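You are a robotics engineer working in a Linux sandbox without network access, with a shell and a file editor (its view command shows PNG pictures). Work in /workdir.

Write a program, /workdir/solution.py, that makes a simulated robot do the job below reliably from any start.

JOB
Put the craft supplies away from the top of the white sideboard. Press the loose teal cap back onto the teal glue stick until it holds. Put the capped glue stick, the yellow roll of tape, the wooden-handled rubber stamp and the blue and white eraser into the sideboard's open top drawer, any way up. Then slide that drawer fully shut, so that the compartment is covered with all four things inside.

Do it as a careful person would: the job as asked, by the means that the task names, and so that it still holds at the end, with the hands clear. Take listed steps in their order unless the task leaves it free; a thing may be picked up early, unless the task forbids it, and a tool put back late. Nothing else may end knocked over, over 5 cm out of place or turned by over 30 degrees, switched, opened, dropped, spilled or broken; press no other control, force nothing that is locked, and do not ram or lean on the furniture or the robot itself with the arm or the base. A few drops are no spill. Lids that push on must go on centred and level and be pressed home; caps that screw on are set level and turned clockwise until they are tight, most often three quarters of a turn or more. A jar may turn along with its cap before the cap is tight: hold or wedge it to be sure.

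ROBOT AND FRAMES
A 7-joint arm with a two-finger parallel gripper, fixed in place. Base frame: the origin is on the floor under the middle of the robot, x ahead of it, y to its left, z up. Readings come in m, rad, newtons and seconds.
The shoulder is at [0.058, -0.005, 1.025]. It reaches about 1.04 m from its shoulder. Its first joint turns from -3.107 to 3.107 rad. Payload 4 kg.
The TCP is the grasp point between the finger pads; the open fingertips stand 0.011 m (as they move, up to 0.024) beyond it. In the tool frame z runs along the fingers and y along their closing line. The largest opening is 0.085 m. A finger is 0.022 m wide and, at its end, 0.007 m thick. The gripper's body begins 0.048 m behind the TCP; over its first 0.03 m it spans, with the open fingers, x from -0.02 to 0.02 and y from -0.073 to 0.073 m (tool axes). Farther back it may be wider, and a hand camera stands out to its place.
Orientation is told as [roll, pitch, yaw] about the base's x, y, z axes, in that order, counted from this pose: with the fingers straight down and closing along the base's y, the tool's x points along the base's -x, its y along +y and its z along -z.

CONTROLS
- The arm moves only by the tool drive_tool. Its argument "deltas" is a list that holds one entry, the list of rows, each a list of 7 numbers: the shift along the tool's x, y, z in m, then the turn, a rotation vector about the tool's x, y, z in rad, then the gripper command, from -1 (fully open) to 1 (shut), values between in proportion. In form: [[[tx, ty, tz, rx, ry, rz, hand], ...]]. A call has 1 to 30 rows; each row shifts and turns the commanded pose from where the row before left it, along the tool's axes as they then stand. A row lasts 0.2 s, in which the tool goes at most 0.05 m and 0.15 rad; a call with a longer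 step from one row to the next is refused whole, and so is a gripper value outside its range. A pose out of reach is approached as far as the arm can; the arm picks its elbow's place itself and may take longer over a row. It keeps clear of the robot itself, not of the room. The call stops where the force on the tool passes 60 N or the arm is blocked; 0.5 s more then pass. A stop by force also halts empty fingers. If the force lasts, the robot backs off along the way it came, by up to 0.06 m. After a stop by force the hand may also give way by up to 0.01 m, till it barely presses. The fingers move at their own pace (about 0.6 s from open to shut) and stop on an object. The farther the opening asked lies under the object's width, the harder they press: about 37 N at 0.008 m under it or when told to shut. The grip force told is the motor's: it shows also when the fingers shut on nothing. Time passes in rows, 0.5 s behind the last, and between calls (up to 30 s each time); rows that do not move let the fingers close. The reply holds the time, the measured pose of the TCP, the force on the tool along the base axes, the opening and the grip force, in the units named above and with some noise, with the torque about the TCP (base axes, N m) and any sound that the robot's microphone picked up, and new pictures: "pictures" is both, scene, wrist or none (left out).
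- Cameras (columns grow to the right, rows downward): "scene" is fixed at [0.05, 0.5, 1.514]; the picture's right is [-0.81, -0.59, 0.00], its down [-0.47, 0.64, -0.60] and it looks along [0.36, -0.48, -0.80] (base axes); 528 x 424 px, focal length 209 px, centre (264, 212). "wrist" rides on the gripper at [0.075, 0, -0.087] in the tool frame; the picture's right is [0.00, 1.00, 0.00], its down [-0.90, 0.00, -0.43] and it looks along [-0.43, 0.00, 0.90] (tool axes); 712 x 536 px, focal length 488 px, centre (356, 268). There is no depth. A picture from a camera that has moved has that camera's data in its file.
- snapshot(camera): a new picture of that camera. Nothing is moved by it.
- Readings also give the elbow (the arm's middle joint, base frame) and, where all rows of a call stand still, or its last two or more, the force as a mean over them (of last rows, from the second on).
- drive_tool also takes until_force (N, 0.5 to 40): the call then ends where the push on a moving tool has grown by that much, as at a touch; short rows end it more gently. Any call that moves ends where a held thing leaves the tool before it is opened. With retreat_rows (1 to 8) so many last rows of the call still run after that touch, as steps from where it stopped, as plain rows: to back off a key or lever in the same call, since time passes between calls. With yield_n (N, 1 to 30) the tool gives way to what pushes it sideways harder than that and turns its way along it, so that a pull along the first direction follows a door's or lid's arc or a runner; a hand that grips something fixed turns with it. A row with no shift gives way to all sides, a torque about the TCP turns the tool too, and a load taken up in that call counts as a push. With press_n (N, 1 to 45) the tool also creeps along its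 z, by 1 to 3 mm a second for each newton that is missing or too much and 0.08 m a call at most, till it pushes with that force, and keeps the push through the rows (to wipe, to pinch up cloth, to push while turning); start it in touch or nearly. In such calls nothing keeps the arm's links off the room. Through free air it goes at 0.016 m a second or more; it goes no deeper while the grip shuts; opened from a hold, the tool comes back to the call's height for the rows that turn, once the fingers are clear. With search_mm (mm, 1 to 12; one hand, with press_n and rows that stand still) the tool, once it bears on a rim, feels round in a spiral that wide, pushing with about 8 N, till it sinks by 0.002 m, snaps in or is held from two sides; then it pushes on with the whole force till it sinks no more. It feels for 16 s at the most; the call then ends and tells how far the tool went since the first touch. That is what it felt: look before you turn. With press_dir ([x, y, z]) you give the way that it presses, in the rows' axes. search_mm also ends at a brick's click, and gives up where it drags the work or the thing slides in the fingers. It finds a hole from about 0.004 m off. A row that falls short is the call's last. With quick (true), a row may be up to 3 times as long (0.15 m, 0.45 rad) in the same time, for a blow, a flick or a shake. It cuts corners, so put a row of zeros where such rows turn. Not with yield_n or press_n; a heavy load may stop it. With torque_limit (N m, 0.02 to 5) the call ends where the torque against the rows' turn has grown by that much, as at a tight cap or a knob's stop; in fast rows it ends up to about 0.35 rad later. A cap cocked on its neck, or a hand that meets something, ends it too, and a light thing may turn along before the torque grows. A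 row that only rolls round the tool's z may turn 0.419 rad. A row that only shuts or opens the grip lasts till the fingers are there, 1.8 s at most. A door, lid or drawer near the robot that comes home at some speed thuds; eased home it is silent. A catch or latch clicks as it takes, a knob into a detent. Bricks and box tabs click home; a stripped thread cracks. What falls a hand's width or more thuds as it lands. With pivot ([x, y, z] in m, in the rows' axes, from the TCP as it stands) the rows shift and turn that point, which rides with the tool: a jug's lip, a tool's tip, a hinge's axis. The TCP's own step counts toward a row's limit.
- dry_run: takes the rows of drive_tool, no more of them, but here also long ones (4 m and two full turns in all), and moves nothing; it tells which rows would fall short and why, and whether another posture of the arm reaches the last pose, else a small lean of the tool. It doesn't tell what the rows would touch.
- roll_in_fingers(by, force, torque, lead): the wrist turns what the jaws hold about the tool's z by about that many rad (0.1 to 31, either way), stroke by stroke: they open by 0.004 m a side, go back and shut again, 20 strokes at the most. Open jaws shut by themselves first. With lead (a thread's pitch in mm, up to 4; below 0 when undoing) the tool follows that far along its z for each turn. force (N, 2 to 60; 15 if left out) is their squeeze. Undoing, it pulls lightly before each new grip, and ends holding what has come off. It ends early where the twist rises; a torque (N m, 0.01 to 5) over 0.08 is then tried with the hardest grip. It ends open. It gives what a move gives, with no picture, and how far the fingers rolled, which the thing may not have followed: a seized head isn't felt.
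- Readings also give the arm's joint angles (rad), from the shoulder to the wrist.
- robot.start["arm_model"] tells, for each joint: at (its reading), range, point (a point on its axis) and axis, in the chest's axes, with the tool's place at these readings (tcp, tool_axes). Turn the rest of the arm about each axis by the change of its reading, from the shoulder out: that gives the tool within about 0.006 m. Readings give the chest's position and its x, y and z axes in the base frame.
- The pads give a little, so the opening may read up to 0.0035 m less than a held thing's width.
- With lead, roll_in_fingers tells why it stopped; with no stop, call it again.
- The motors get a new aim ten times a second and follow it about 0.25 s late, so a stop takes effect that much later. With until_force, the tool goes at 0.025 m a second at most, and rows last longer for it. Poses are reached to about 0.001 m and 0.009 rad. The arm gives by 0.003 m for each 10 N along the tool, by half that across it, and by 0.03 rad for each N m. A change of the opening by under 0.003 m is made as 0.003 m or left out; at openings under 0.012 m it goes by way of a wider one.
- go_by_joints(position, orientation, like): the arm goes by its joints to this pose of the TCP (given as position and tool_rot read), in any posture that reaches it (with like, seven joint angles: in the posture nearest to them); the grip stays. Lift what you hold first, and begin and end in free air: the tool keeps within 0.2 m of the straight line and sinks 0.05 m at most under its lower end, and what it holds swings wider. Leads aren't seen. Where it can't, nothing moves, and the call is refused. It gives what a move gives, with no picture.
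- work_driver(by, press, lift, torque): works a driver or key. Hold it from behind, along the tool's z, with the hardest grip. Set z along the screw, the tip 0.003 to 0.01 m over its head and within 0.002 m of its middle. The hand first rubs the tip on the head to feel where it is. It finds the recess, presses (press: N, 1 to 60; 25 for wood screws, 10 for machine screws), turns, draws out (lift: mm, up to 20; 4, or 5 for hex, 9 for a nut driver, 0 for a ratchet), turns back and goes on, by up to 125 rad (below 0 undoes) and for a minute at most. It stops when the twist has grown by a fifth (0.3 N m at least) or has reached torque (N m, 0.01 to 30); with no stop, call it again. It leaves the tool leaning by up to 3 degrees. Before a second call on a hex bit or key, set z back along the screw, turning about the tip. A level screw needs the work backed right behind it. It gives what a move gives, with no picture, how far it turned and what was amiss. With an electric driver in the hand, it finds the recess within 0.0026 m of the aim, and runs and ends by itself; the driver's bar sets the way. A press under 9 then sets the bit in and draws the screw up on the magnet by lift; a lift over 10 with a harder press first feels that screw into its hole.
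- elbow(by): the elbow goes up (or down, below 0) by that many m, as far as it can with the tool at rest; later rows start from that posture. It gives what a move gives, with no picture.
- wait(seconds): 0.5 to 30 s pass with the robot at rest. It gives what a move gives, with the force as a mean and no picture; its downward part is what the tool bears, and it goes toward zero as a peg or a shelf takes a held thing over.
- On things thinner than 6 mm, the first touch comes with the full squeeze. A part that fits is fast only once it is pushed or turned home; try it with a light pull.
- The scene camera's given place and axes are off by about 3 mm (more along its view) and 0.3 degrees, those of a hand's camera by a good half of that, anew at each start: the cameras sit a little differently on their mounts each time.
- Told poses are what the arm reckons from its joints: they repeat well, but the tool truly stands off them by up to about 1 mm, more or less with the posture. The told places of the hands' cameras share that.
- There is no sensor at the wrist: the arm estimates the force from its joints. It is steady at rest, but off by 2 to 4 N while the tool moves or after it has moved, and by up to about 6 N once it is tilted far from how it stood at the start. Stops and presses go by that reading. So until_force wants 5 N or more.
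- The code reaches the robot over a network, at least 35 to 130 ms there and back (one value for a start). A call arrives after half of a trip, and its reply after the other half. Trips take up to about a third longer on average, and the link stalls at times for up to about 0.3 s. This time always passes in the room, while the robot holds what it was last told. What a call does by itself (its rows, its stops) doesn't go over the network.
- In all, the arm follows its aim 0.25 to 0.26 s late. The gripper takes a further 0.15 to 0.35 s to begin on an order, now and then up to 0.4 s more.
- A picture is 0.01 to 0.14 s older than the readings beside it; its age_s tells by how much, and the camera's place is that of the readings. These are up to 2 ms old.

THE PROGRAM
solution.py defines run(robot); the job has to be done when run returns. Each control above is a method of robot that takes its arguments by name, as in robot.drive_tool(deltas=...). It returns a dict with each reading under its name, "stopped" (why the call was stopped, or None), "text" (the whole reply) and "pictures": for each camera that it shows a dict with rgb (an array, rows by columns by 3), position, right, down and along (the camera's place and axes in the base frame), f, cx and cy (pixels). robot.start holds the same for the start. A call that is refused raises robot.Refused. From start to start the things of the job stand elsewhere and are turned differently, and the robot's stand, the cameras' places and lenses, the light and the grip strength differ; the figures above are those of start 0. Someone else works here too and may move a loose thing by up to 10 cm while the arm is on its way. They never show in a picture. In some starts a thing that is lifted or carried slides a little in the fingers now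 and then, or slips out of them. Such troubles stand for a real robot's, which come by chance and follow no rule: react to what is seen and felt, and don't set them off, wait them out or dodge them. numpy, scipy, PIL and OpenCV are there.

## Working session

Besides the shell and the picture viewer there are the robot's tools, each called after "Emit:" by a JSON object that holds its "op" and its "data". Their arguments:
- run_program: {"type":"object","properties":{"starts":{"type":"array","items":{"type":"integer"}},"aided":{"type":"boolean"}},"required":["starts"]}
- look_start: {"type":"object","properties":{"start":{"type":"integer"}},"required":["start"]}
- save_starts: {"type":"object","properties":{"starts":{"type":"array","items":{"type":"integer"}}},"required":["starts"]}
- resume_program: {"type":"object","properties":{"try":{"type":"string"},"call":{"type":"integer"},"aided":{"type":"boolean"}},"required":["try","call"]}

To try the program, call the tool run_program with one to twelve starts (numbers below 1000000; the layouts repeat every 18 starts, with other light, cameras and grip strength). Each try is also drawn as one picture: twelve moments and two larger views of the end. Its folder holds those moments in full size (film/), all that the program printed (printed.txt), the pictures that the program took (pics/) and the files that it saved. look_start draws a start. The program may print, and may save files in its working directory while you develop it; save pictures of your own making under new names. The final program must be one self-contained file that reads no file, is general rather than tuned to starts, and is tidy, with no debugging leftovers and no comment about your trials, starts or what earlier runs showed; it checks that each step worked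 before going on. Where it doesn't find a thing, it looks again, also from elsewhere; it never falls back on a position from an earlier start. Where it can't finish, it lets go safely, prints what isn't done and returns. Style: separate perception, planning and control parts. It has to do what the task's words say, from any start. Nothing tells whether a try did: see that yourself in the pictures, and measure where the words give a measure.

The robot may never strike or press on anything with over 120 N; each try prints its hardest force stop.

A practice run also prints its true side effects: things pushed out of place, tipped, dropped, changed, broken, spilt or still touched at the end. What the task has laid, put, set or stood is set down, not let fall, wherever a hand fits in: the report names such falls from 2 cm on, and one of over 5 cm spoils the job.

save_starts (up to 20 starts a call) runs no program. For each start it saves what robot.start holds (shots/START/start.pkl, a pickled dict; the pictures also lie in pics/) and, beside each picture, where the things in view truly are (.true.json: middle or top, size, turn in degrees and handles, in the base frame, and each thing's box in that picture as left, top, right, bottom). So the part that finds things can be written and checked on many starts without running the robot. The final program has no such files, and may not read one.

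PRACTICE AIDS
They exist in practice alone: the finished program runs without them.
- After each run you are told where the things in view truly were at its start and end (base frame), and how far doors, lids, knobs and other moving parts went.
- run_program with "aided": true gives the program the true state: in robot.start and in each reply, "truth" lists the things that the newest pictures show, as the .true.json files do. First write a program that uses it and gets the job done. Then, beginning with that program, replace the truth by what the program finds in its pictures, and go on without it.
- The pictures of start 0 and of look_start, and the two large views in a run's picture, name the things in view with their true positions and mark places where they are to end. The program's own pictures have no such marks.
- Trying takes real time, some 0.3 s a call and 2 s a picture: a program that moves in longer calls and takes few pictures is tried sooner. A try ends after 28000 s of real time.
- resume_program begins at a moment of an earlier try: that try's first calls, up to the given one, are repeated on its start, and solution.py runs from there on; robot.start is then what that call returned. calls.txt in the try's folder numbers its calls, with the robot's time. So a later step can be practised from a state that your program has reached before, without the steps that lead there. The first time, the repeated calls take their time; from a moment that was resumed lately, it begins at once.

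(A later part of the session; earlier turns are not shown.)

```bash
cd /workdir; cat src/a_head.py src/b_models.py src/c_view.py
```

```text
"""Cap the glue stick, put the craft supplies into the open drawer and slide it shut.

The file has five parts: geometry and models, perception, planning, control, and the job.
Lengths are in metres and angles in radians, in the robot's base frame unless noted.
"""
import contextlib
import copy
import itertools
from dataclasses import dataclass

import cv2
import numpy as np
from scipy.ndimage import distance_transform_edt, map_coordinates
from scipy.optimize import minimize
from scipy.spatial.transform import Rotation

# ======================================================================================
# Geometry and models
# ======================================================================================

UP = np.array([0.0, 0.0, 1.0])
FINGERS_DOWN = np.diag([1.0, -1.0, -1.0])


class Trouble(Exception):
    """A step could not be done."""


def turn(axis, angle):
    """Rotation matrix about axis 0, 1 or 2."""
    i, j = (axis + 1) % 3, (axis + 2) % 3
    matrix = np.eye(3)
    matrix[i, i] = matrix[j, j] = np.cos(angle)
    matrix[j, i], matrix[i, j] = np.sin(angle), -np.sin(angle)
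    return matrix


def wrap(angle):
    return (angle + np.pi) % (2 * np.pi) - np.pi


def ramp(value, zero, one):
    return np.clip((value - zero) / (one - zero), 0.0, 1.0)


def attitude(yaw, pitch, roll=0.0):
    """Tool axes. Yaw is the side that the camera is on; pitch leans the fingers that way."""
    return turn(2, yaw) @ turn(1, -pitch) @ turn(0, roll) @ FINGERS_DOWN


def attitude_angles(axes):
    yaw, pitch, roll = Rotation.from_matrix(axes @ FINGERS_DOWN).as_euler("ZYX")
    return np.array([yaw, -pitch, roll])


@dataclass
class Pose:
    """A frame: its origin p, and its axes as the columns of R."""
    p: np.ndarray
    R: np.ndarray

    def outer(self, points):
        return np.asarray(points) @ self.R.T + self.p

    def inner(self, points):
        return (np.asarray(points) - self.p) @ self.R

    def shifted(self, by):
        return Pose(self.p + by, self.R)

    def __matmul__(self, other):
        return Pose(self.outer(other.p), self.R @ other.R)

    def inverse(self):
        return Pose(-self.p @ self.R, self.R.T)


def corners(low, high):
    return np.array(list(itertools.product(*zip(low, high))), float)


def ring(radius, z, count=28):
    angle = np.arange(count) * 2 * np.pi / count
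    return np.c_[radius * np.cos(angle), radius * np.sin(angle), np.full(count, z)]


def lathe(*profile):
    """Points of a round convex body, from (radius, height) pairs."""
    return np.vstack([ring(radius, z) for radius, z in profile])


def box_distance(points, low, high):
    """Signed distance from points to a box."""
    beyond = np.maximum(np.subtract(low, points), np.subtract(points, high))
    return np.linalg.norm(np.maximum(beyond, 0), axis=-1) + np.minimum(beyond.max(-1), 0)


def arc(radius, z, count=72):
    """A level circle as an edge: its points and its tangents."""
    points = ring(radius, z, count)
    return points, np.cross(UP, points) / radius


def line(start, end, count):
    """A straight edge: its points and its tangents."""
    step = np.subtract(end, start)
    return np.linspace(start, end, count), np.tile(step / np.linalg.norm(step), (count, 1))


def joined(*edges):
    return tuple(np.vstack(part) for part in zip(*edges))


@dataclass
class Grip:
    """Where a thing may be taken: a point, the closing lines through it, and the width there."""
    point: tuple
    lines: np.ndarray
    width: float
    depth: float = 0.011    # how far up the pads the point should lie
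    cost: float = 0.0


@dataclass(eq=False)
class Kind:
    """A kind of thing. Its frame has z up and the origin under its middle when it stands."""
    name: str
    colour: str
    parts: list             # convex bodies as (points, has the colour)
    stances: list           # ways to rest, as (rotation, period of its look about the vertical)
    grips: list
    round: bool = False

    def __post_init__(self):
        self.points = np.vstack([points for points, _ in self.parts])
        self.low, self.high = self.points.min(0), self.points.max(0)
        self.middle = (self.low + self.high) / 2
        painted = np.vstack([points for points, coloured in self.parts if coloured])
        self.spot = (painted.min(0) + painted.max(0)) / 2
        self.span = float(np.linalg.norm(np.ptp(painted, axis=0)))

    def resting(self, stance, x, y, yaw, level):
        """Pose on a surface at that level, with the coloured part over (x, y)."""
        axes = turn(2, yaw) @ self.stances[stance][0]
        origin = np.array([x, y, 0.0]) - axes @ self.spot
        origin[2] = level - (self.points @ axes[2]).min()
        return Pose(origin, axes)


@dataclass(eq=False)
class Thing:
    kind: Kind
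    pose: Pose
    likeness: float = 0.0

    @property
    def middle(self):
        return self.pose.outer(self.kind.middle)

    @property
    def foot(self):
        return float(self.pose.outer(self.kind.points)[:, 2].min())

    @property
    def upright(self):
        return self.pose.R[2, 2] > 0.9

    def distance(self, points):
        local = self.pose.inner(points)
        if self.kind.round:
            local = np.c_[np.hypot(*local[:, :2].T), np.zeros(len(local)), local[:, 2]]
            return box_distance(local, self.kind.low, self.kind.high)
        return np.min([box_distance(local, part.min(0), part.max(0)) for part, _ in self.kind.parts], axis=0)


X_LINE, Y_LINE, Z_LINE = np.eye(3)[:, None]
ANY_LINE = ring(1.0, 0.0, 36)[:18]
STANDING, ON_SIDE = np.eye(3), turn(0, np.pi / 2)
CAP_RADIUS, CAP_HEIGHT = 0.013, 0.024
GLUE_TOP, NECK_TOP, CAP_HOME = 0.0835, 0.076, 0.0665     # heights above the stick's foot
STICK_BODY = [(lathe((0.0118, 0.0), (0.0118, 0.0135)), False),
              (lathe((0.0125, 0.0135), (0.0125, 0.0615)), True),
              (lathe((0.0125, 0.0615), (0.0125, 0.066)), False)]

STICK_RIMS = [(0.0125, 0.0615), (0.0125, 0.0655), (0.0107, 0.066), (0.0106, 0.0757), (0.0088, 0.0825)]
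CAP_RIMS = [(CAP_RADIUS, 0.0), (CAP_RADIUS, CAP_HEIGHT - 0.001), (CAP_RADIUS - 0.001, CAP_HEIGHT)]

CAP = Kind("cap", "teal", [(lathe((CAP_RADIUS, 0.0), (CAP_RADIUS, CAP_HEIGHT)), True)],
           [(STANDING, 0), (ON_SIDE, np.pi)], [Grip((0, 0, 0.013), ANY_LINE, 0.026)], round=True)
OPEN_STICK = Kind("open glue stick", "teal",
                  STICK_BODY + [(lathe((0.0107, 0.066), (0.0107, NECK_TOP), (0.009, GLUE_TOP)), False)],
                  [(STANDING, 0), (ON_SIDE, np.pi)], [Grip((0, 0, 0.05), ANY_LINE, 0.025)], round=True)
STICK = Kind("glue stick", "teal",
             STICK_BODY + [(lathe((CAP_RADIUS, CAP_HOME), (CAP_RADIUS, CAP_HOME + CAP_HEIGHT)), True)],
             [(STANDING, 0), (ON_SIDE, 2 * np.pi)],
             [Grip((0, 0, 0.07), ANY_LINE, 0.026, 0.016, 0.3), Grip((0, 0, 0.045), ANY_LINE, 0.025, 0.016)],
             round=True)
TAPE = Kind("tape", "yellow",
            [(lathe((0.0205, 0.0), (0.0205, 0.015)), True),
             (ring(0.0148, 0.0), False), (ring(0.0148, 0.015), False)],
            [(STANDING, 0), (ON_SIDE, np.pi)],
            [Grip((0, 0, 0.008), ANY_LINE, 0.041, 0.02), Grip((0, 0, 0.0075), Z_LINE, 0.015, 0.012, 0.5)],
            round=True)
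STAMP = Kind("stamp", "wood",
             [(corners((-0.031, -0.0125, 0.0), (0.031, 0.0125, 0.003)), False),
              (corners((-0.031, -0.0135, 0.003), (0.031, 0.0135, 0.018)), True),
              (lathe((0.0085, 0.018), (0.007, 0.04)), True),
              (lathe((0.007, 0.04), (0.0135, 0.051), (0.016, 0.061), (0.0145, 0.069), (0.009, 0.0755),
                     (0.002, 0.078)), True)],
             [(STANDING, np.pi), (turn(0, 1.52), 2 * np.pi), (turn(1, 1.9), 2 * np.pi)],
             [Grip((0, 0, 0.061), ANY_LINE, 0.032, 0.02)])
ERASER = Kind("eraser", "blue",
              [(corners((-0.031, -0.011, 0.0), (0.01, 0.011, 0.012)), True),
               (corners((0.01, -0.011, 0.0), (0.031, 0.011, 0.012)), False)],
              [(STANDING, np.pi), (ON_SIDE, np.pi)],
              [Grip((-0.003, 0, 0.006), Y_LINE, 0.022, 0.02), Grip((0, 0, 0.006), Z_LINE, 0.012, 0.02),
               Grip((0, 0, 0.006), X_LINE, 0.062, 0.02, 0.8)])


@dataclass
class Sideboard:
    """The frame lies on the floor under the top's front edge, on the drawer's middle line,
    with x into the sideboard. The drawer stands out by `opening`."""
    frame: Pose
    opening: float

    TOP, DEPTH, HALF_LENGTH, FACE = 0.8, 0.45, 0.745, 0.012
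    FLOOR, HALF_FLOOR, RAIL = 0.576, 0.202, (0.222, 0.725)
    PANEL_TOP, PANEL_FOOT, HALF_PANEL, PANEL_THICKNESS = 0.777, 0.55, 0.243, 0.018
    DOOR_KNOBS = ((-0.005, -0.276, 0.66), (-0.005, 0.276, 0.66))

    @classmethod
    def at(cls, heading, x, y, opening):
        """From its heading and the robot's place (x, y) in the sideboard's own frame."""
        axes = turn(2, heading)
        return cls(Pose(-axes @ [x, y, 0.0], axes), opening)

    @property
    def numbers(self):
        return np.array([self.heading, *self.frame.inner(np.zeros(3))[:2], self.opening])

    @property
    def heading(self):
        return float(np.arctan2(self.frame.R[1, 0], self.frame.R[0, 0]))

    @property
    def panel(self):
        """x of the outer face of the drawer's front panel."""
        return self.FACE - self.opening

    def level(self, thing):
        """Height of the surface that a thing rests on."""
        return self.TOP if thing.middle[2] > self.TOP - 0.05 else self.FLOOR

    def over_top(self, points, margin=0.0):
        x, y, _ = self.frame.inner(points).T
        return (x > margin) & (x < self.DEPTH - margin) & (np.abs(y) < self.HALF_LENGTH - margin)

    def over_drawer(self, points, margin=0.0):
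        x, y, _ = self.frame.inner(points).T
        return (x > self.panel + 0.03 + margin) & (x < 0.12) & (np.abs(y) < self.HALF_FLOOR - margin)


def fingertip(opening):
    """How far the fingertips stand beyond the TCP."""
    return -0.033 + np.sqrt(0.057 ** 2 - (opening / 2 - 0.0063) ** 2)


def finger_boxes(opening):
    """Pads and their linkages in the tool frame, as (low, high) corners."""
    tip, half = fingertip(opening), opening / 2
    right = [((-0.011, half, tip - 0.038), (0.011, half + 0.007, tip)),
             ((-0.013, half + 0.004, tip - 0.06), (0.013, half + 0.018, tip - 0.018)),
             ((-0.02, half * 0.5, -0.075), (0.02, max(half + 0.03, 0.06), tip - 0.045))]
    return right + [((a[0], -b[1], a[2]), (b[0], -a[1], b[2])) for a, b in right]


HAND_BOXES = [((-0.036, -0.042, -0.3), (0.036, 0.042, -0.055)),      # body and wrist
              ((0.04, -0.016, -0.13), (0.098, 0.016, -0.078)),       # camera
              ((0.035, -0.047, -0.176), (0.075, 0.047, -0.146)),
              ((-0.06, -0.018, -0.12), (-0.035, 0.018, -0.07))]


# ======================================================================================
# Perception
# ======================================================================================

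# Colours as log(red/green), log(blue/green) against white: direction, tolerance on it,
# and the strength at which a pixel counts half.
COLOURS = {"teal": (2.92, 0.3, 0.18), "blue": (2.2, 0.25, 0.38),
           "yellow": (-1.35, 0.17, 0.38), "wood": (-0.93, 0.18, 0.27)}


def sample(image, pixels):
    """Bilinear values of an image at (column, row) positions."""
    pixels = np.clip(pixels, 0, np.array(image.shape[1::-1]) - 1.001)
    column, row = pixels.astype(int).T
    right, down = (pixels % 1).T.reshape(2, -1, *[1] * (image.ndim - 2))
    upper = image[row, column] * (1 - right) + image[row, column + 1] * right
    lower = image[row + 1, column] * (1 - right) + image[row + 1, column + 1] * right
    return upper * (1 - down) + lower * down


def fill_hull(image, pixels, value):
    hull = cv2.convexHull(np.round(np.clip(pixels, -4000, 4000) * 16).astype(np.int32))
    cv2.fillConvexPoly(image, hull, value, cv2.LINE_8, 4)


class View:
    """A picture with its camera. `covers` are convex bodies that stand in its way."""

    def __init__(self, picture, covers=()):
        self.rgb = np.asarray(picture["rgb"], np.float32)
        self.camera = Pose(np.array(picture["position"], float),
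                           np.array([picture[axis] for axis in ("right", "down", "along")], float).T)
        self.focal = float(picture["f"])
        self.centre = np.array([picture["cx"], picture["cy"]]) - 0.5
        self.size = np.array(self.rgb.shape[1::-1])
        self.clear = np.ones(self.rgb.shape[:2], np.uint8)
        for body in covers:
            self.cover(body)
        self.clear = cv2.erode(self.clear, np.ones((9, 9), np.uint8))
        smooth = cv2.GaussianBlur(self.rgb, (0, 0), 0.8)
        logs = np.log(smooth + 6)
        chroma = logs[..., ::2] - logs[..., 1:2]
        light = smooth.mean(2)
        few, few_light = chroma[::4, ::4].reshape(-1, 2), light[::4, ::4].ravel()
        strength = np.linalg.norm(few, axis=1)
        white = strength <= max(0.3, np.percentile(strength, 10))
        white &= few_light >= np.percentile(few_light[white], 70)
        self.chroma = chroma - np.median(few[white], axis=0)
        self.light = light / np.median(few_light[white])
        self.blank = np.zeros_like(self.clear)
        self._maps = {}

    def cover(self, body):
        fill_hull(self.clear, self.project(body), 0)

    def without(self, things, margin=0.002):
        """The same view with these things blanked to plain white."""
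        if not things:
            return self
        other = copy.copy(self)
        other.blank, other._maps = self.blank.copy(), {}
        for thing in things:
            for points, _ in thing.kind.parts:
                grown = thing.pose.outer(points)[:, None] + margin * np.vstack([np.eye(3), -np.eye(3)])
                fill_hull(other.blank, self.project(grown.reshape(-1, 3)), 1)
        other.chroma = self.chroma * (1 - other.blank[..., None])
        return other

    def project(self, points):
        local = self.camera.inner(points)
        return self.centre + self.focal * local[..., :2] / np.maximum(local[..., 2:], 0.005)

    def rays(self, pixels):
        flat = (np.atleast_2d(pixels) - self.centre) / self.focal
        return np.c_[flat, np.ones(len(flat))] @ self.camera.R.T

    def at_level(self, pixels, level):
        rays = self.rays(pixels)
        return self.camera.p + rays * (level - self.camera.p[2]) / np.minimum(rays[:, 2:], -1e-3)

    def scale(self, point):
        """Pixels to the metre at a point."""
        return self.focal / max(self.camera.inner(point)[2], 0.02)

    def shows(self, points):
        pixels = self.project(np.atleast_2d(points))
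        within = ((pixels >= 2) & (pixels < self.size - 3)).all(1)
        column, row = np.where(within[:, None], pixels, 0).astype(int).T
        return within & (self.clear[row, column] > 0)

    def colour(self, name):
        """How surely each pixel has that colour, from 0 to 1."""
        if name not in self._maps:
            direction, tolerance, half = COLOURS[name]
            off = np.abs(wrap(np.arctan2(self.chroma[..., 1], self.chroma[..., 0]) - direction))
            share = (ramp(np.linalg.norm(self.chroma, axis=2), 0.6 * half, 1.4 * half)
                     * ramp(off, 1.4 * tolerance, 0.8 * tolerance)).astype(np.float32)
            lettering = cv2.getStructuringElement(cv2.MORPH_ELLIPSE, (7, 7))
            self._maps[name] = cv2.morphologyEx(share, cv2.MORPH_CLOSE, lettering) * self.clear
        return self._maps[name]

    def busy(self):
        """1 where the picture has colour or sharp detail, 0 where it shows a plain white surface."""
        logs = np.log(cv2.GaussianBlur(self.light, (0, 0), 1.0) + 0.15)
        detail = np.abs(cv2.GaussianBlur(logs, (0, 0), 0.7) - cv2.GaussianBlur(logs, (0, 0), 3.0)) > 0.035
        coloured = np.linalg.norm(cv2.blur(self.chroma, (5, 5)), axis=2) > 0.24
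        busy = ((detail | coloured) & (self.blank == 0)).astype(np.uint8)
        return cv2.dilate(cv2.morphologyEx(busy, cv2.MORPH_CLOSE, np.ones((15, 15), np.uint8)), np.ones((7, 7), np.uint8))

    def slopes(self, edge, pose, blur):
        """Slope of the log colours across an edge, for its left side, and which points are seen."""
        if blur not in self._maps:
            logs = np.log(cv2.GaussianBlur(self.rgb, (0, 0), blur) + 12)
            self._maps[blur] = np.stack(np.gradient(logs, axis=(1, 0)), axis=-1) * np.float32(blur)
        points = pose.outer(edge[0])
        pixels = self.project(points)
        along = self.project(points + 1e-4 * edge[1] @ pose.R.T) - pixels
        across = along[:, ::-1] * [1, -1] / (np.linalg.norm(along, axis=1, keepdims=True) + 1e-12)
        return np.einsum("nck,nk->nc", sample(self._maps[blur], pixels), across), self.shows(points)

    def sharpness(self, edge, pose, blur, half=0.02):
        """How plainly each point of an edge shows, from 0 to 1, and which points are seen."""
        slopes, seen = self.slopes(edge, pose, blur)
        strength = np.sqrt((slopes ** 2).mean(1))
        return strength / (strength + half) * seen, seen
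```

```bash
cd /workdir; cat src/e_find.py src/f_rims.py
```

```text
LIKE_ENOUGH = 0.48
WHITE_ENDS = {ERASER: 1, OPEN_STICK: 3}     # the part that tells a thing's two ends apart


def match(view, kind, pose):
    """Overlap of a thing's drawn colour with the colour seen around it: (overlap, share in view).
    A part of a larger patch of that colour does not count."""
    spot = pose.outer(kind.spot)
    scale = view.scale(spot)
    shrink = max(1, int(scale / 1200))
    half = int((kind.span / 2 * 1.25 + 0.008) * scale / shrink)
    origin = np.round(view.project(spot)).astype(int) - half * shrink
    first = np.maximum(-(origin // shrink), 0)
    last = np.minimum((view.size - 1 - origin) // shrink + 1, 2 * half)
    if (last <= first).any():
        return 0.0, 0.0
    drawn = np.zeros((2 * half, 2 * half), np.uint8)
    bodies = [(pose.outer(points), coloured) for points, coloured in kind.parts]
    bodies.sort(key=lambda body: -np.linalg.norm(body[0].mean(0) - view.camera.p))
    for points, coloured in bodies:
        fill_hull(drawn, (view.project(points) - origin) / shrink, int(coloured))
    rim = 2 * max(2, round(0.006 * scale / shrink)) + 1
    around = cv2.dilate(drawn, np.ones((rim, rim), np.uint8))
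    inside = np.s_[first[1]:last[1], first[0]:last[0]]
    low, high = origin + first * shrink, origin + (last - 1) * shrink + 1
    window = np.s_[low[1]:high[1]:shrink, low[0]:high[0]:shrink]
    colour, visible = view.colour(kind.colour)[window], drawn[inside] & view.clear[window]
    both, area = float((colour * visible).sum()), int(visible.sum())
    spill = float((colour * around[inside]).sum()) - both
    apart = ramp(spill / (int((around[inside] & view.clear[window]).sum()) - area + 1), 0.7, 0.25)
    return apart * both / (area + spill + 1), area / (int(drawn.sum()) + 1)


def likeness(views, kind, pose):
    """From 0 to 1: how well the views that could show the thing do show it."""
    overlaps, weights = np.array([match(view, kind, pose) for view in views]).T
    if kind is OPEN_STICK:
        sight = np.array([view.camera.p - pose.outer(kind.spot) for view in views])
        slant = np.linalg.norm(np.cross(sight, pose.R[:, 2]), axis=1) / np.linalg.norm(sight, axis=1)
        weights = weights * ramp(slant, 0.15, 0.35)     # the label pales at a grazing angle
    return float(overlaps @ weights / max(weights.sum(), 0.8))


def colour_spots(views, kind, level):
    """Places at a level over which a view has a patch of the thing's colour and about its size."""
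    spots = []
    for view in views:
        scale = view.scale(view.at_level(view.centre, level)[0]) / 3
        small = cv2.resize(view.colour(kind.colour), None, fx=1 / 3, fy=1 / 3, interpolation=cv2.INTER_AREA)
        width = max(0.25 * kind.span * scale, 1.0)
        patch = cv2.GaussianBlur(small, (0, 0), width) - 0.8 * cv2.GaussianBlur(small, (0, 0), 2 * width)
        reach = 2 * int(width) + 1
        rows, columns = np.nonzero((patch >= cv2.dilate(patch, np.ones((reach, reach)))) & (patch > 0.04))
        spots += [(view, np.array([column, row]) * 3 + 1.0) for row, column in zip(rows, columns)]
    return spots


def find(views, kind, level, where, others=()):
    """The best match of a kind of thing that rests at a level, or None. `where` tells which
    points count; what the other things hide or explain is left out."""
    views = [view.without([other for other in others if other.kind.colour == kind.colour]) for view in views]

    def thing(stance, place):
        pose = kind.resting(stance, *place, level)
        prior = bool(where(pose.outer(kind.spot))) * (0.92 if stance else 1.0)
        return Thing(kind, pose, prior * likeness(views, kind, pose))

    def improved(best, stance, place, step):
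        moves = np.diag([step, step, 1.5 * step / max(kind.span / 2, 0.02)])[:3 if kind.stances[stance][1] else 2]
        for _ in range(4):
            before = best
            for move in moves:
                for other_place in (place + move, place - move):
                    other = thing(stance, other_place)
                    if other.likeness > best.likeness:
                        best, place = other, other_place
                        break
            if best is before:
                break
        return best, stance, place

    spots, trials = colour_spots(views, kind, level), []
    for stance in range(len(kind.stances)):
        height = kind.resting(stance, 0, 0, 0, level).outer(kind.spot)[2]
        places, fresh = [], []
        for view, pixel in spots:
            point = view.at_level(pixel, height)[0]
            if where(point) and all(np.linalg.norm(point - other) > 0.008 for other in places):
                places.append(point)
                yaws = np.arange(0, kind.stances[stance][1] or 0.1, np.pi / 6)
                turned = [(thing(stance, (*point[:2], yaw)), stance, np.array([*point[:2], yaw])) for yaw in yaws]
                fresh += sorted(turned, key=lambda trial: -trial[0].likeness)[:2]
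        trials += sorted(fresh, key=lambda trial: -trial[0].likeness)[:5]
    for step, keep in ((0.005, 8), (0.0025, 4), (0.0012, 2), (0.0005, 2)):
        trials.sort(key=lambda trial: -trial[0].likeness)
        trials = [improved(*trial, step) for trial in trials[:keep]]
    if not trials:
        return None
    best, stance, place = max(trials, key=lambda trial: trial[0].likeness)
    if best.likeness < LIKE_ENOUGH:
        return None
    if kind in WHITE_ENDS and kind.stances[stance][1]:
        both_ways = [best, thing(stance, place + [0, 0, np.pi])]
        return max(both_ways, key=lambda way: white_end_score(views, way))
    return best


def white_end_score(views, thing):
    """How plainly the outline of a thing's white end shows."""
    points = thing.pose.outer(thing.kind.parts[WHITE_ENDS[thing.kind]][0])
    total = 0.0
    for view in views:
        hull = cv2.convexHull(view.project(points).astype(np.float32), returnPoints=False)[:, 0]
        sides = [(a, b) for a, b in zip(points[hull], points[np.roll(hull, 1)]) if np.linalg.norm(a - b) > 0.004]
        if sides:
            edge = joined(*(line(a, b, int(np.linalg.norm(a - b) / 0.002)) for a, b in sides))
            total += mean_sharpness([view], edge, Pose(np.zeros(3), np.eye(3)), 1.5)
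    return total


def find_all(views, kinds, level, where):
    """Those of the kinds that rest at a level. Cap and stick are both teal, so each is sought
    apart from the other, in the order that explains more."""
    def in_order(order):
        things = []
        for kind in order:
            things += filter(None, [find(views, kind, level, where, things)])
        return things

    teal = [kind for kind in kinds if kind.colour == "teal"]
    pair = max(map(in_order, itertools.permutations(teal)), key=lambda things: sum(t.likeness for t in things))
    return pair + in_order([kind for kind in kinds if kind not in teal])


class Clutter:
    """Whatever else stands on a plain surface: the cells that no view sees the surface through.
    Pictures from above tell little of heights, so all counts as low, but as tall behind `back`."""
    CELL, LOW_CELLS = 0.01, 4

    def __init__(self, views, board, low, high, things, back=np.inf):
        self.frame, self.low, self.high = board.frame, np.array(low), np.array(high)
        shape = np.round((self.high - self.low) / self.CELL).astype(int)
        grid = np.indices((*shape[:2], self.LOW_CELLS)).reshape(3, -1).T
        cells = self.frame.outer(self.low + (grid + 0.5) * self.CELL)
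        free, seen = np.zeros((2, len(cells)), bool)
        for view in views:
            pixels = view.project(cells)
            behind = self.frame.inner(view.at_level(pixels, low[2]))
            useful = view.shows(cells) & ((behind > self.low) & (behind < self.high))[:, :2].all(1)
            if low[2] < board.TOP:
                useful &= ~board.over_top(view.at_level(pixels, board.TOP), -0.01)
            free |= useful & (sample(view.without(things, 0.008).busy(), pixels) < 0.5)
            seen |= useful
        for thing in things:
            free |= thing.distance(cells) < 0.012
        filled = np.zeros(shape, bool)
        filled[..., :self.LOW_CELLS] = np.logical_and.accumulate((seen & ~free).reshape(*shape[:2], -1), axis=2)
        tall = self.low[0] + np.arange(shape[0]) * self.CELL > back
        filled[tall] = filled[tall][..., :1]
        self.gap = (distance_transform_edt(~filled) - 0.7) * self.CELL if filled.any() else np.ones(shape)

    @classmethod
    def on_top(cls, views, board, things):
        return cls(views, board, (0.012, -0.74, board.TOP), (0.442, 0.74, board.TOP + 0.22), things, back=0.28)

    @classmethod
    def in_drawer(cls, views, board):
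        return cls(views, board, (board.panel + 0.03, -0.2, board.FLOOR), (0, 0.2, board.FLOOR + 0.07), [])

    def distance(self, points):
        local = self.frame.inner(points)
        within = np.clip(local, self.low + self.CELL / 2, self.high - self.CELL / 2)
        gap = map_coordinates(self.gap, ((within - self.low) / self.CELL - 0.5).T, order=1, mode="nearest")
        return gap + np.linalg.norm(local - within, axis=1)


RIM_DEPTH_ERROR = 0.0024    # a cap's rims look a little small, and so put it too far away


def open_rims(view, rims, pose):
    """Those parts of a round thing's rims, given as (radius, height), that a view can see."""
    eye, edges = pose.inner(view.camera.p), []
    for radius, z in rims:
        points, tangents = arc(radius, z)
        free = view.shows(pose.outer(points))
        for wide, above in rims:
            if above > z:
                passing = points + (eye - points) * (above - z) / (eye[2] - z)
                free &= np.hypot(*passing[:, :2].T) > wide + 0.0003
        edges.append((points[free], tangents[free]))
    return joined(*edges)


def fit_rims(view, rims, pose, reach):
    """Shifts an upright round thing on its level until its rims lie on the view's edges.
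    Gives its pose and how plainly they show."""
    def shift(by):
        return pose.shifted([*by, 0.0])

    edge = open_rims(view, rims, pose)
    if len(edge[0]) < 30:
        return pose, 0.0
    steps = np.arange(-reach, reach + 1e-9, 0.0005)
    pose = shift(max(itertools.product(steps, steps), key=lambda by: view.sharpness(edge, shift(by), 1.4, 0.04)[0].sum()))
    edge = open_rims(view, rims, pose)
    if len(edge[0]) < 30:
        return pose, 0.0
    score, by = climb(lambda by: view.sharpness(edge, shift(by), 1.0, 0.04)[0].mean(), np.zeros(2), 0.0003)
    return shift(by), score


def neck_rim(views, near):
    """The middle of an upright open stick's neck rim, where the sight lines of close views cross.
    None if they do not show it near the pose given."""
    squares, eyes = [], [view.camera.p for view in views]
    for view in views:
        pose, plainness = fit_rims(view, STICK_RIMS, near, 0.008)
        if plainness < 0.33:
            return None
        ray = pose.outer([0, 0, NECK_TOP]) - view.camera.p
        squares.append(np.eye(3) - np.outer(ray, ray) / (ray @ ray))
    rim = np.linalg.solve(sum(squares), sum(square @ eye for square, eye in zip(squares, eyes)))
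    apart = max(np.linalg.norm(square @ (rim - eye)) for square, eye in zip(squares, eyes))
    return rim if apart < 0.0006 and abs(rim[2] - near.p[2] - NECK_TOP) < 0.008 else None


def fit_held_cap(views, mount, guess):
    """The cap's pose in the tool frame, from views of a camera mounted so.
    Between the pads it can slide, and swing about their closing line."""
    tools = [view.camera @ mount.inverse() for view in views]
    top = guess.outer([0, 0, CAP_HEIGHT])
    sight = (top - mount.p) / np.linalg.norm(top - mount.p)

    def placed(across, aside, along, swing):
        axes = turn(1, swing) @ guess.R
        return Pose(top + across * np.cross(Y_LINE[0], sight) + aside * Y_LINE[0] + along * sight
                    - axes[:, 2] * CAP_HEIGHT, axes)

    def scorer(rims, pose, blur):
        edges = [open_rims(view, rims, tool @ pose) for view, tool in zip(views, tools)]
        return lambda by: sum(view.sharpness(edge, tool @ placed(*by), blur, 0.04)[0].sum() / max(len(edge[0]), 30)
                              for view, tool, edge in zip(views, tools, edges)) / len(views)

    score = scorer(CAP_RIMS[1:], guess, 1.4)
    grid = itertools.product(np.arange(-10, 11) * 0.0006, np.arange(-4, 5) * 0.0006, (-0.004, 0, 0.004, 0.008), [0.0])
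    by = np.array(max(grid, key=score))
    score = scorer(CAP_RIMS, placed(*by), 1.0)
    fits = [climb(score, by + [0, 0, 0, swing], np.array([0.0003, 0.0003, 0.001, 0.02]))
            for swing in np.arange(-0.24, 0.25, 0.08)]
    _, by = max(fits, key=lambda fit: fit[0] - 0.1 * abs(fit[1][3]))
    return placed(*by).shifted(-RIM_DEPTH_ERROR * sight)
```

```bash
cd /workdir; cat src/g_plan.py
```

```text
# ======================================================================================
# Planning
# ======================================================================================

WIDE_OPEN = 0.085
HAND_LENGTH, WRIST_REACH = 0.3095, (0.27, 0.722)
PITCHES = np.arange(-0.25, 0.91, 0.1)
TIP_CLEARANCE = 0.003


def skin(low, high, spacing):
    """Points on the faces of a box."""
    counts = np.ceil(np.subtract(high, low) / spacing).astype(int) + 1
    grid = np.indices(counts).reshape(3, -1).T
    grid = grid[((grid == 0) | (grid == counts - 1)).any(1)]
    return np.add(low, grid / (counts - 1) * np.subtract(high, low))


def hand_points(opening, held=None):
    """Points on the hand, and on a thing that it holds, in the tool frame."""
    bodies = [skin(*box, 0.014) for box in finger_boxes(opening)] + [skin(*box, 0.03) for box in HAND_BOXES]
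    return np.vstack(bodies + ([held.pose.outer(held.kind.points)[::2]] if held else []))


class Reach:
    """What the arm can do, judged from its shoulder."""

    def __init__(self, shoulder):
        self.shoulder = shoulder

    def bearing(self, point):
        return float(np.arctan2(point[1] - self.shoulder[1], point[0] - self.shoulder[0]))

    def swing(self, pose):
        """How far the camera is turned from the arm's outer side."""
        return float(wrap(attitude_angles(pose.R)[0] - self.bearing(pose.p)))

    def strain(self, *poses):
        """0 for easy poses, rising toward the arm's limits, infinite beyond them."""
        worst = 0.0
        for pose in poses:
            wrist = pose.p - HAND_LENGTH * pose.R[:, 2] - self.shoulder
            stretch = np.linalg.norm(wrist)
            swing = abs(wrap(np.arctan2(pose.R[1, 0], pose.R[0, 0]) - self.bearing(pose.p)))
            if not WRIST_REACH[0] < stretch < WRIST_REACH[1] or swing > 2.3 or np.hypot(*wrist[:2]) < 0.18:
                return np.inf
            worst = max(worst, 0.25 * swing ** 2 + 1.5 * ramp(stretch, 0.69, 0.722) + ramp(stretch, 0.33, 0.27))
        return worst

    def between(self, start, goal, step, swing=None):
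        """Poses along a straight line; the hand turns the way that keeps its wrist off its limit."""
        first, last = attitude_angles(start.R), attitude_angles(goal.R)
        bearing = self.bearing(start.p)
        first[0] = bearing + (self.swing(start) if swing is None else swing)
        last[0] = bearing + wrap(self.bearing(goal.p) - bearing) + self.swing(goal)
        turning = np.abs(last - first).sum() / min(3.5 * step + 0.02, 0.135)
        count = max(1, int(np.ceil(max(np.linalg.norm(goal.p - start.p) / step, turning))))
        return [Pose(start.p + (goal.p - start.p) * share, attitude(*(first + (last - first) * share)))
                for share in np.arange(1, count + 1) / count]

    def through(self, stops, step):
        return [pose for a, b in zip(stops, stops[1:]) for pose in self.between(a, b, step)]


class Surroundings:
    """Everything that the hand has to keep clear of."""

    def __init__(self, board, clutter, things):
        self.board, self.clutter, self.things = board, clutter, things
        front, (rail, rail_top) = board.panel, board.RAIL
        self.body = ((0, -board.HALF_LENGTH, 0), (board.DEPTH, board.HALF_LENGTH, board.TOP))
        self.drawer = [((front, -board.HALF_PANEL, board.PANEL_FOOT), (front + 0.03, board.HALF_PANEL, board.PANEL_TOP)),
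                       ((front, board.HALF_FLOOR, board.PANEL_FOOT), (0, rail + 0.01, rail_top + 0.01)),
                       ((front, -rail - 0.01, board.PANEL_FOOT), (0, -board.HALF_FLOOR, rail_top + 0.01))]
        # Lamps, jars and the like stand along the back of the top and at its ends, and may overhang.
        self.unseen = [((0.36, -1, 0), (1, 1, 1.1)), ((0, -1, 1.0), (1, -0.54, 1.3)), ((0, 0.4, 0), (1, 1, 1.1))]

    def way_up(self, pose, least):
        """Poses straight above one, to over the top's level and by a least rise."""
        rise = max(self.board.TOP + 0.03 - pose.p[2], least)
        return [pose.shifted(UP * height) for height in np.arange(0.002, rise + 0.02, 0.02)]

    def crowding(self, poses, points, spare=None):
        """0 where points of the tool frame keep a good gap along these poses; about 10 at a touch."""
        def closeness(distances, gap):
            return max(0.0, 1 - float(distances.min()) / gap) ** 2

        world = np.vstack([pose.outer(points) for pose in poses])
        local = self.board.frame.inner(world)
        lift = [0, 0, 0.025 if local[:, 2].min() > self.board.TOP - 0.004 else 0.0]
        cost = 10 * closeness(box_distance(local + lift, *self.body), 0.025)
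        cost += sum(10 * closeness(box_distance(local, *box), 0.025) for box in self.drawer)
        cost += sum(2 * closeness(box_distance(local, *box), 0.04) for box in self.unseen)
        high = world[:, 2] > self.board.TOP + 0.055
        cost += sum(4 * closeness(clutter.distance(world) + 0.008 * high, 0.02) for clutter in self.clutter)
        for thing in self.things:
            near = world[np.abs(world - thing.middle).max(1) < 0.08]
            if thing is not spare and len(near):
                cost += 10 * closeness(thing.distance(near), 0.016)
        return cost


def cheapest(choices, more_cost, count=6):
    """The best few of (cost, choice) pairs, once a dearer, never negative cost is added."""
    best = []
    for cost, choice in sorted(choices, key=lambda pair: pair[0]):
        if cost == np.inf or len(best) == count and cost >= best[-1][0]:
            break
        best = sorted(best + [(cost + more_cost(choice), choice)], key=lambda pair: pair[0])[:count]
    return [choice for cost, choice in best if cost < np.inf]


@dataclass
class Grasp:
    pose: Pose
    width: float
    opening: float
    crowding: float = 0.0

    @property
    def hover(self):
        return self.pose.shifted(0.065 * UP - 0.045 * self.pose.R[:, 2])


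def grasp_pose(point, level, yaw, pitch, grip):
    """The tool pose whose pads hold a point well without touching the surface below."""
    axes, tip = attitude(yaw, pitch), fingertip(grip.width)
    lowest = level + TIP_CLEARANCE + tip * np.cos(pitch) + 0.011 * abs(np.sin(pitch))
    height = max(point[2] + (tip - grip.depth) * np.cos(pitch), lowest)
    pad = np.array([(x, 0, tip - z) for x in np.linspace(-0.011, 0.011, 23) for z in np.linspace(0, 0.037, 38)]) @ axes.T
    level_with = np.exp(-((pad[:, 2] + height - point[2]) / 0.002) ** 2) + 1e-12
    return Pose(np.array([*(point[:2] - level_with @ pad[:, :2] / level_with.sum()), height]), axes)


def plan_grasps(thing, reach, surroundings, purpose=lambda pose: 0.0):
    """Good ways to take a thing. `purpose` tells what a grasp costs for what is to follow."""
    choices, level = [], thing.foot
    for grip in thing.kind.grips:
        point, lines = thing.pose.outer(grip.point), grip.lines @ thing.pose.R.T
        slopes = np.abs(lines[:, 2])
        for closing in lines[slopes <= min(slopes.min() + 0.05, 0.35)]:
            for side, pitch in itertools.product((-1, 1), PITCHES):
                yaw = np.arctan2(closing[1], closing[0]) + side * np.pi / 2
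                pose = grasp_pose(point, level, yaw, pitch, grip)
                for spare, tight in ((0.026, 0.0), (0.014, 0.6)):
                    grasp = Grasp(pose, grip.width, min(grip.width + spare, WIDE_OPEN))
                    choices.append((grip.cost + tight + 3 * (pitch - 0.3) ** 2 + reach.strain(pose, grasp.hover)
                                    + purpose(pose), grasp))

    def crowding(grasp):
        way = surroundings.way_up(grasp.hover, 0.0) + reach.between(grasp.hover, grasp.pose, 0.02)
        knock = max(0.0, 1 - thing.distance(grasp.pose.outer(PALM)).min() / 0.008)
        grasp.crowding = surroundings.crowding(way, hand_points(grasp.opening), thing) + 10 * knock
        return grasp.crowding
    return cheapest(choices, crowding)


PALM = skin((-0.02, -0.02, -0.05), (0.02, 0.02, -0.048), 0.005)


def plan_set_downs(held, width, tool, spots, reach, surroundings, tilts, purpose):
    """Good tool poses at which a held thing just rests on one of the (point, cost) spots,
    with the hand's pitch changed by one of the tilts, the first for choice."""
    _, pitch, _ = attitude_angles(tool.R)
    body, choices = held.pose.outer(held.kind.points), []
    pads = np.vstack([corners(*box) for box in finger_boxes(width)])
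    for yaw, tilt in itertools.product(np.arange(24) * np.pi / 12, tilts):
        if PITCHES[0] - 0.2 <= pitch + tilt <= PITCHES[-1] + 0.1:
            axes = attitude(yaw, pitch + tilt)
            under = axes @ held.middle
            under[2] = min((body @ axes[2]).min(), (pads @ axes[2]).min())
            for point, cost in spots:
                pose = Pose(point - under, axes)
                choices.append((cost + 5 * abs(tilt - tilts[0]) + reach.strain(pose) + purpose(pose), pose))
    points = hand_points(min(width + 0.02, WIDE_OPEN), held)

    def crowding(pose):
        way = surroundings.way_up(pose, 0.06)
        return surroundings.crowding(way, points) + reach.strain(way[-1]) - min(reach.strain(way[-1]), 1.0)
    return cheapest(choices, crowding)


def drawer_spots(board, near):
    """Places on the drawer's floor as (point, cost): its middle is best, then what is near a point."""
    side = np.clip(board.frame.inner(near)[1], -0.05, 0.05)
    return [(board.frame.outer([x, y, board.FLOOR]), 30 * (x - board.panel / 2 - 0.03) ** 2 + 3 * (y - side) ** 2)
            for x in np.arange(board.panel + 0.09, -0.03, 0.025) for y in np.arange(-0.15, 0.151, 0.025)]


def top_spots(board, near):
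    """Places on the top as (point, cost): near a point, and not too close to the edge."""
    spots = [(x, board.frame.outer([x, y, board.TOP])) for x in np.arange(0.04, 0.25, 0.03)
             for y in np.arange(-0.36, 0.25, 0.03)]
    return [(spot, 3 * np.hypot(*(spot - near)[:2]) + ramp(x, 0.09, 0.03)) for x, spot in spots]


def plan_route(start, goal, points, reach, surroundings, carrying):
    """Stops from start to goal: up, across and down. A held thing goes low, and over the top
    or the drawer all the way."""
    board, routes = surroundings.board, []
    a, b = board.frame.inner([start.p, goal.p])
    level = board.FLOOR if max(a[2], b[2]) < board.TOP - 0.02 else board.TOP
    for height in np.arange(level + (0.025 if carrying else 0.06), board.TOP + 0.3, 0.02):
        first, last = (pose.shifted(UP * max(0.0, height - pose.outer(points)[:, 2].min())) for pose in (start, goal))
        stops = [start, first, last, goal]
        if carrying and (a[0] > 0.03) != (b[0] > 0.03):
            crossing = a[1] + (b[1] - a[1]) * (a[0] - 0.03) / (a[0] - b[0])
            if abs(crossing) > 0.15:
                via = board.frame.outer([0.03, np.clip(crossing, -0.15, 0.15), max(first.p[2], last.p[2])])
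                stops.insert(2, Pose(via, reach.between(first, last, 1.0)[0].R))
        routes.append((6 * (height - board.TOP), stops))

    def crowding(stops):
        way = reach.through(stops[1:-1], 0.02)
        return surroundings.crowding(way, points) + min(reach.strain(*way), 20.0)
    return cheapest(routes, crowding, 1)[0]


def viewpoint(target, heading, distance, pitch, mount, reach):
    """A tool pose from which the wrist camera, mounted so, looks at a point."""
    choices = []
    for more_pitch, more_distance, share in itertools.product((0, 0.1, 0.2, 0.3, -0.1, -0.2), (0, -0.04), (0.5, 1.0)):
        axes = attitude(heading + share * wrap(reach.bearing(target) - heading), pitch + more_pitch)
        pose = Pose(target - axes @ (mount.R[:, 2] * (distance + more_distance) + mount.p), axes)
        stretch = np.linalg.norm(pose.p - HAND_LENGTH * axes[:, 2] - reach.shoulder)
        choices.append((abs(more_pitch) - 3 * more_distance + 0.2 * share + 30 * max(0, stretch - 0.69), pose))
    return min(choices, key=lambda pair: pair[0])[1]


def lookout(pose, aside, reach):
    """A pose like the given one, swung aside about the shoulder and drawn in to where the air is free."""
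    offset = pose.p - reach.shoulder
    radius = np.clip(np.hypot(*offset[:2]), 0.33, 0.45 if aside else 0.55)
    bearing = np.clip(reach.bearing(pose.p) + aside, -1.7, 1.7)
    return Pose(reach.shoulder + turn(2, bearing) @ [radius, 0, offset[2]], turn(2, aside) @ pose.R)


def level_tool(cap, yaw):
    """Tool axes that hold a cap level, given its pose in the tool frame."""
    x, y, z = cap.R[:, 2]
    return attitude(yaw, np.arcsin(x), np.arctan2(-y, -z))


def capping_cost(grasp, stick, reach):
    """What a grasp of the standing cap costs for putting it on the stick."""
    pitch = attitude_angles(grasp.R)[1]
    there = Pose(stick.pose.p + (GLUE_TOP + 0.04) * UP, attitude(reach.bearing(stick.pose.p), pitch))
    return reach.strain(there) + 6 * (pitch - 0.35) ** 2


def stick_viewpoints(stick, tool, cap, start):
    """Tool poses to both sides of the stick with the held cap clear above it, the nearer first."""
    over = Pose(stick.pose.outer([0, 0, GLUE_TOP + 0.014]) - tool @ cap.p, tool)
    poses = [over.shifted(0.025 * np.cross(tool[:, 1], UP) + side * tool[:, 1]) for side in (0.045, -0.045)]
    return sorted(poses, key=lambda pose: np.linalg.norm(pose.p - start.p))


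def plan_hooking(tool, foot, rim):
    """Legs, as (poses, gain), that seat a cap whose mouth's middle is at `foot` in the tool frame.
    The fit is tighter than the arm is exact. So the cap comes down leaning, passes the neck's rim with
    its low lip, draws the neck against that lip, and is then levelled on the way down."""
    outward = np.cross(UP, tool[:, 1])

    def pose(lean, out, up):
        axes = Rotation.from_rotvec(0.22 * lean * tool[:, 1]).as_matrix() @ tool
        return Pose(rim + (out * outward + up * UP) / 1000 - axes @ foot, axes)

    # Steps are (share of the lean, mm outward, mm over the rim).
    legs = [([(0.3, -0.5, 22), (0.7, -0.5, 20), (1, -0.5, 18), (1, -0.5, 15), (1, -0.5, 12)], 1.0),
            ([(1, -0.5, 10), (1, -0.5, 8.5)], 0.5),
            ([(1, -0.5, 6), (1, -0.6, 4), (1, -0.7, 2.6)], 0.5),
            ([(1, -1.2, 1.6), (1, -1.8, 0.9), (1, -1.8, 0)], 0.3),
            ([(1, 0, -0.1), (1, 2, -0.3)], 0.0),
            ([(1, 2, -1.2), (0.7, 2, -2), (0.4, 2, -2.8), (0, 1.8, -3.8)], 0.0),
            ([(0, 0.8, -4.8), (0, 0, -5.8)], 0.0)]
    return [([pose(*step) for step in steps], gain) for steps, gain in legs]


def plan_pushes(board, reach):
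    """Ways to push the drawer shut with the fingertips, as lists of tool poses from just before
    its front panel to home. The hand leans more as it nears the top's edge."""
    def pose(x, y, yaw, pitch):
        axes = attitude(board.heading + yaw, pitch)
        pads = np.vstack([corners(*box) for box in finger_boxes(0.0)[::3]]) @ axes.T
        front = (pads @ board.frame.R[:, 0]).max()
        return Pose(board.frame.outer([x - front, y, 0.735]) - axes[:, 2] * [0, 0, fingertip(0.0)], axes)

    choices = []
    for y, yaw, pitch in itertools.product((0, -0.05, 0.05, -0.1, 0.1, -0.16, 0.16), (0, -0.3, 0.3), (0.3, 0.2, 0.4)):
        way = [pose(board.panel - 0.02, y, yaw, pitch)]
        way += [pose(x, y, yaw, np.interp(x, (-0.24, -0.07), (pitch, 0.7)))
                for x in np.arange(board.FACE, board.panel, -0.03)[::-1]]
        choices.append((4 * abs(y) + abs(yaw) + abs(pitch - 0.3) + min(reach.strain(*way), 50.0), way))
    return cheapest(choices, lambda way: 0.0, 12)
```

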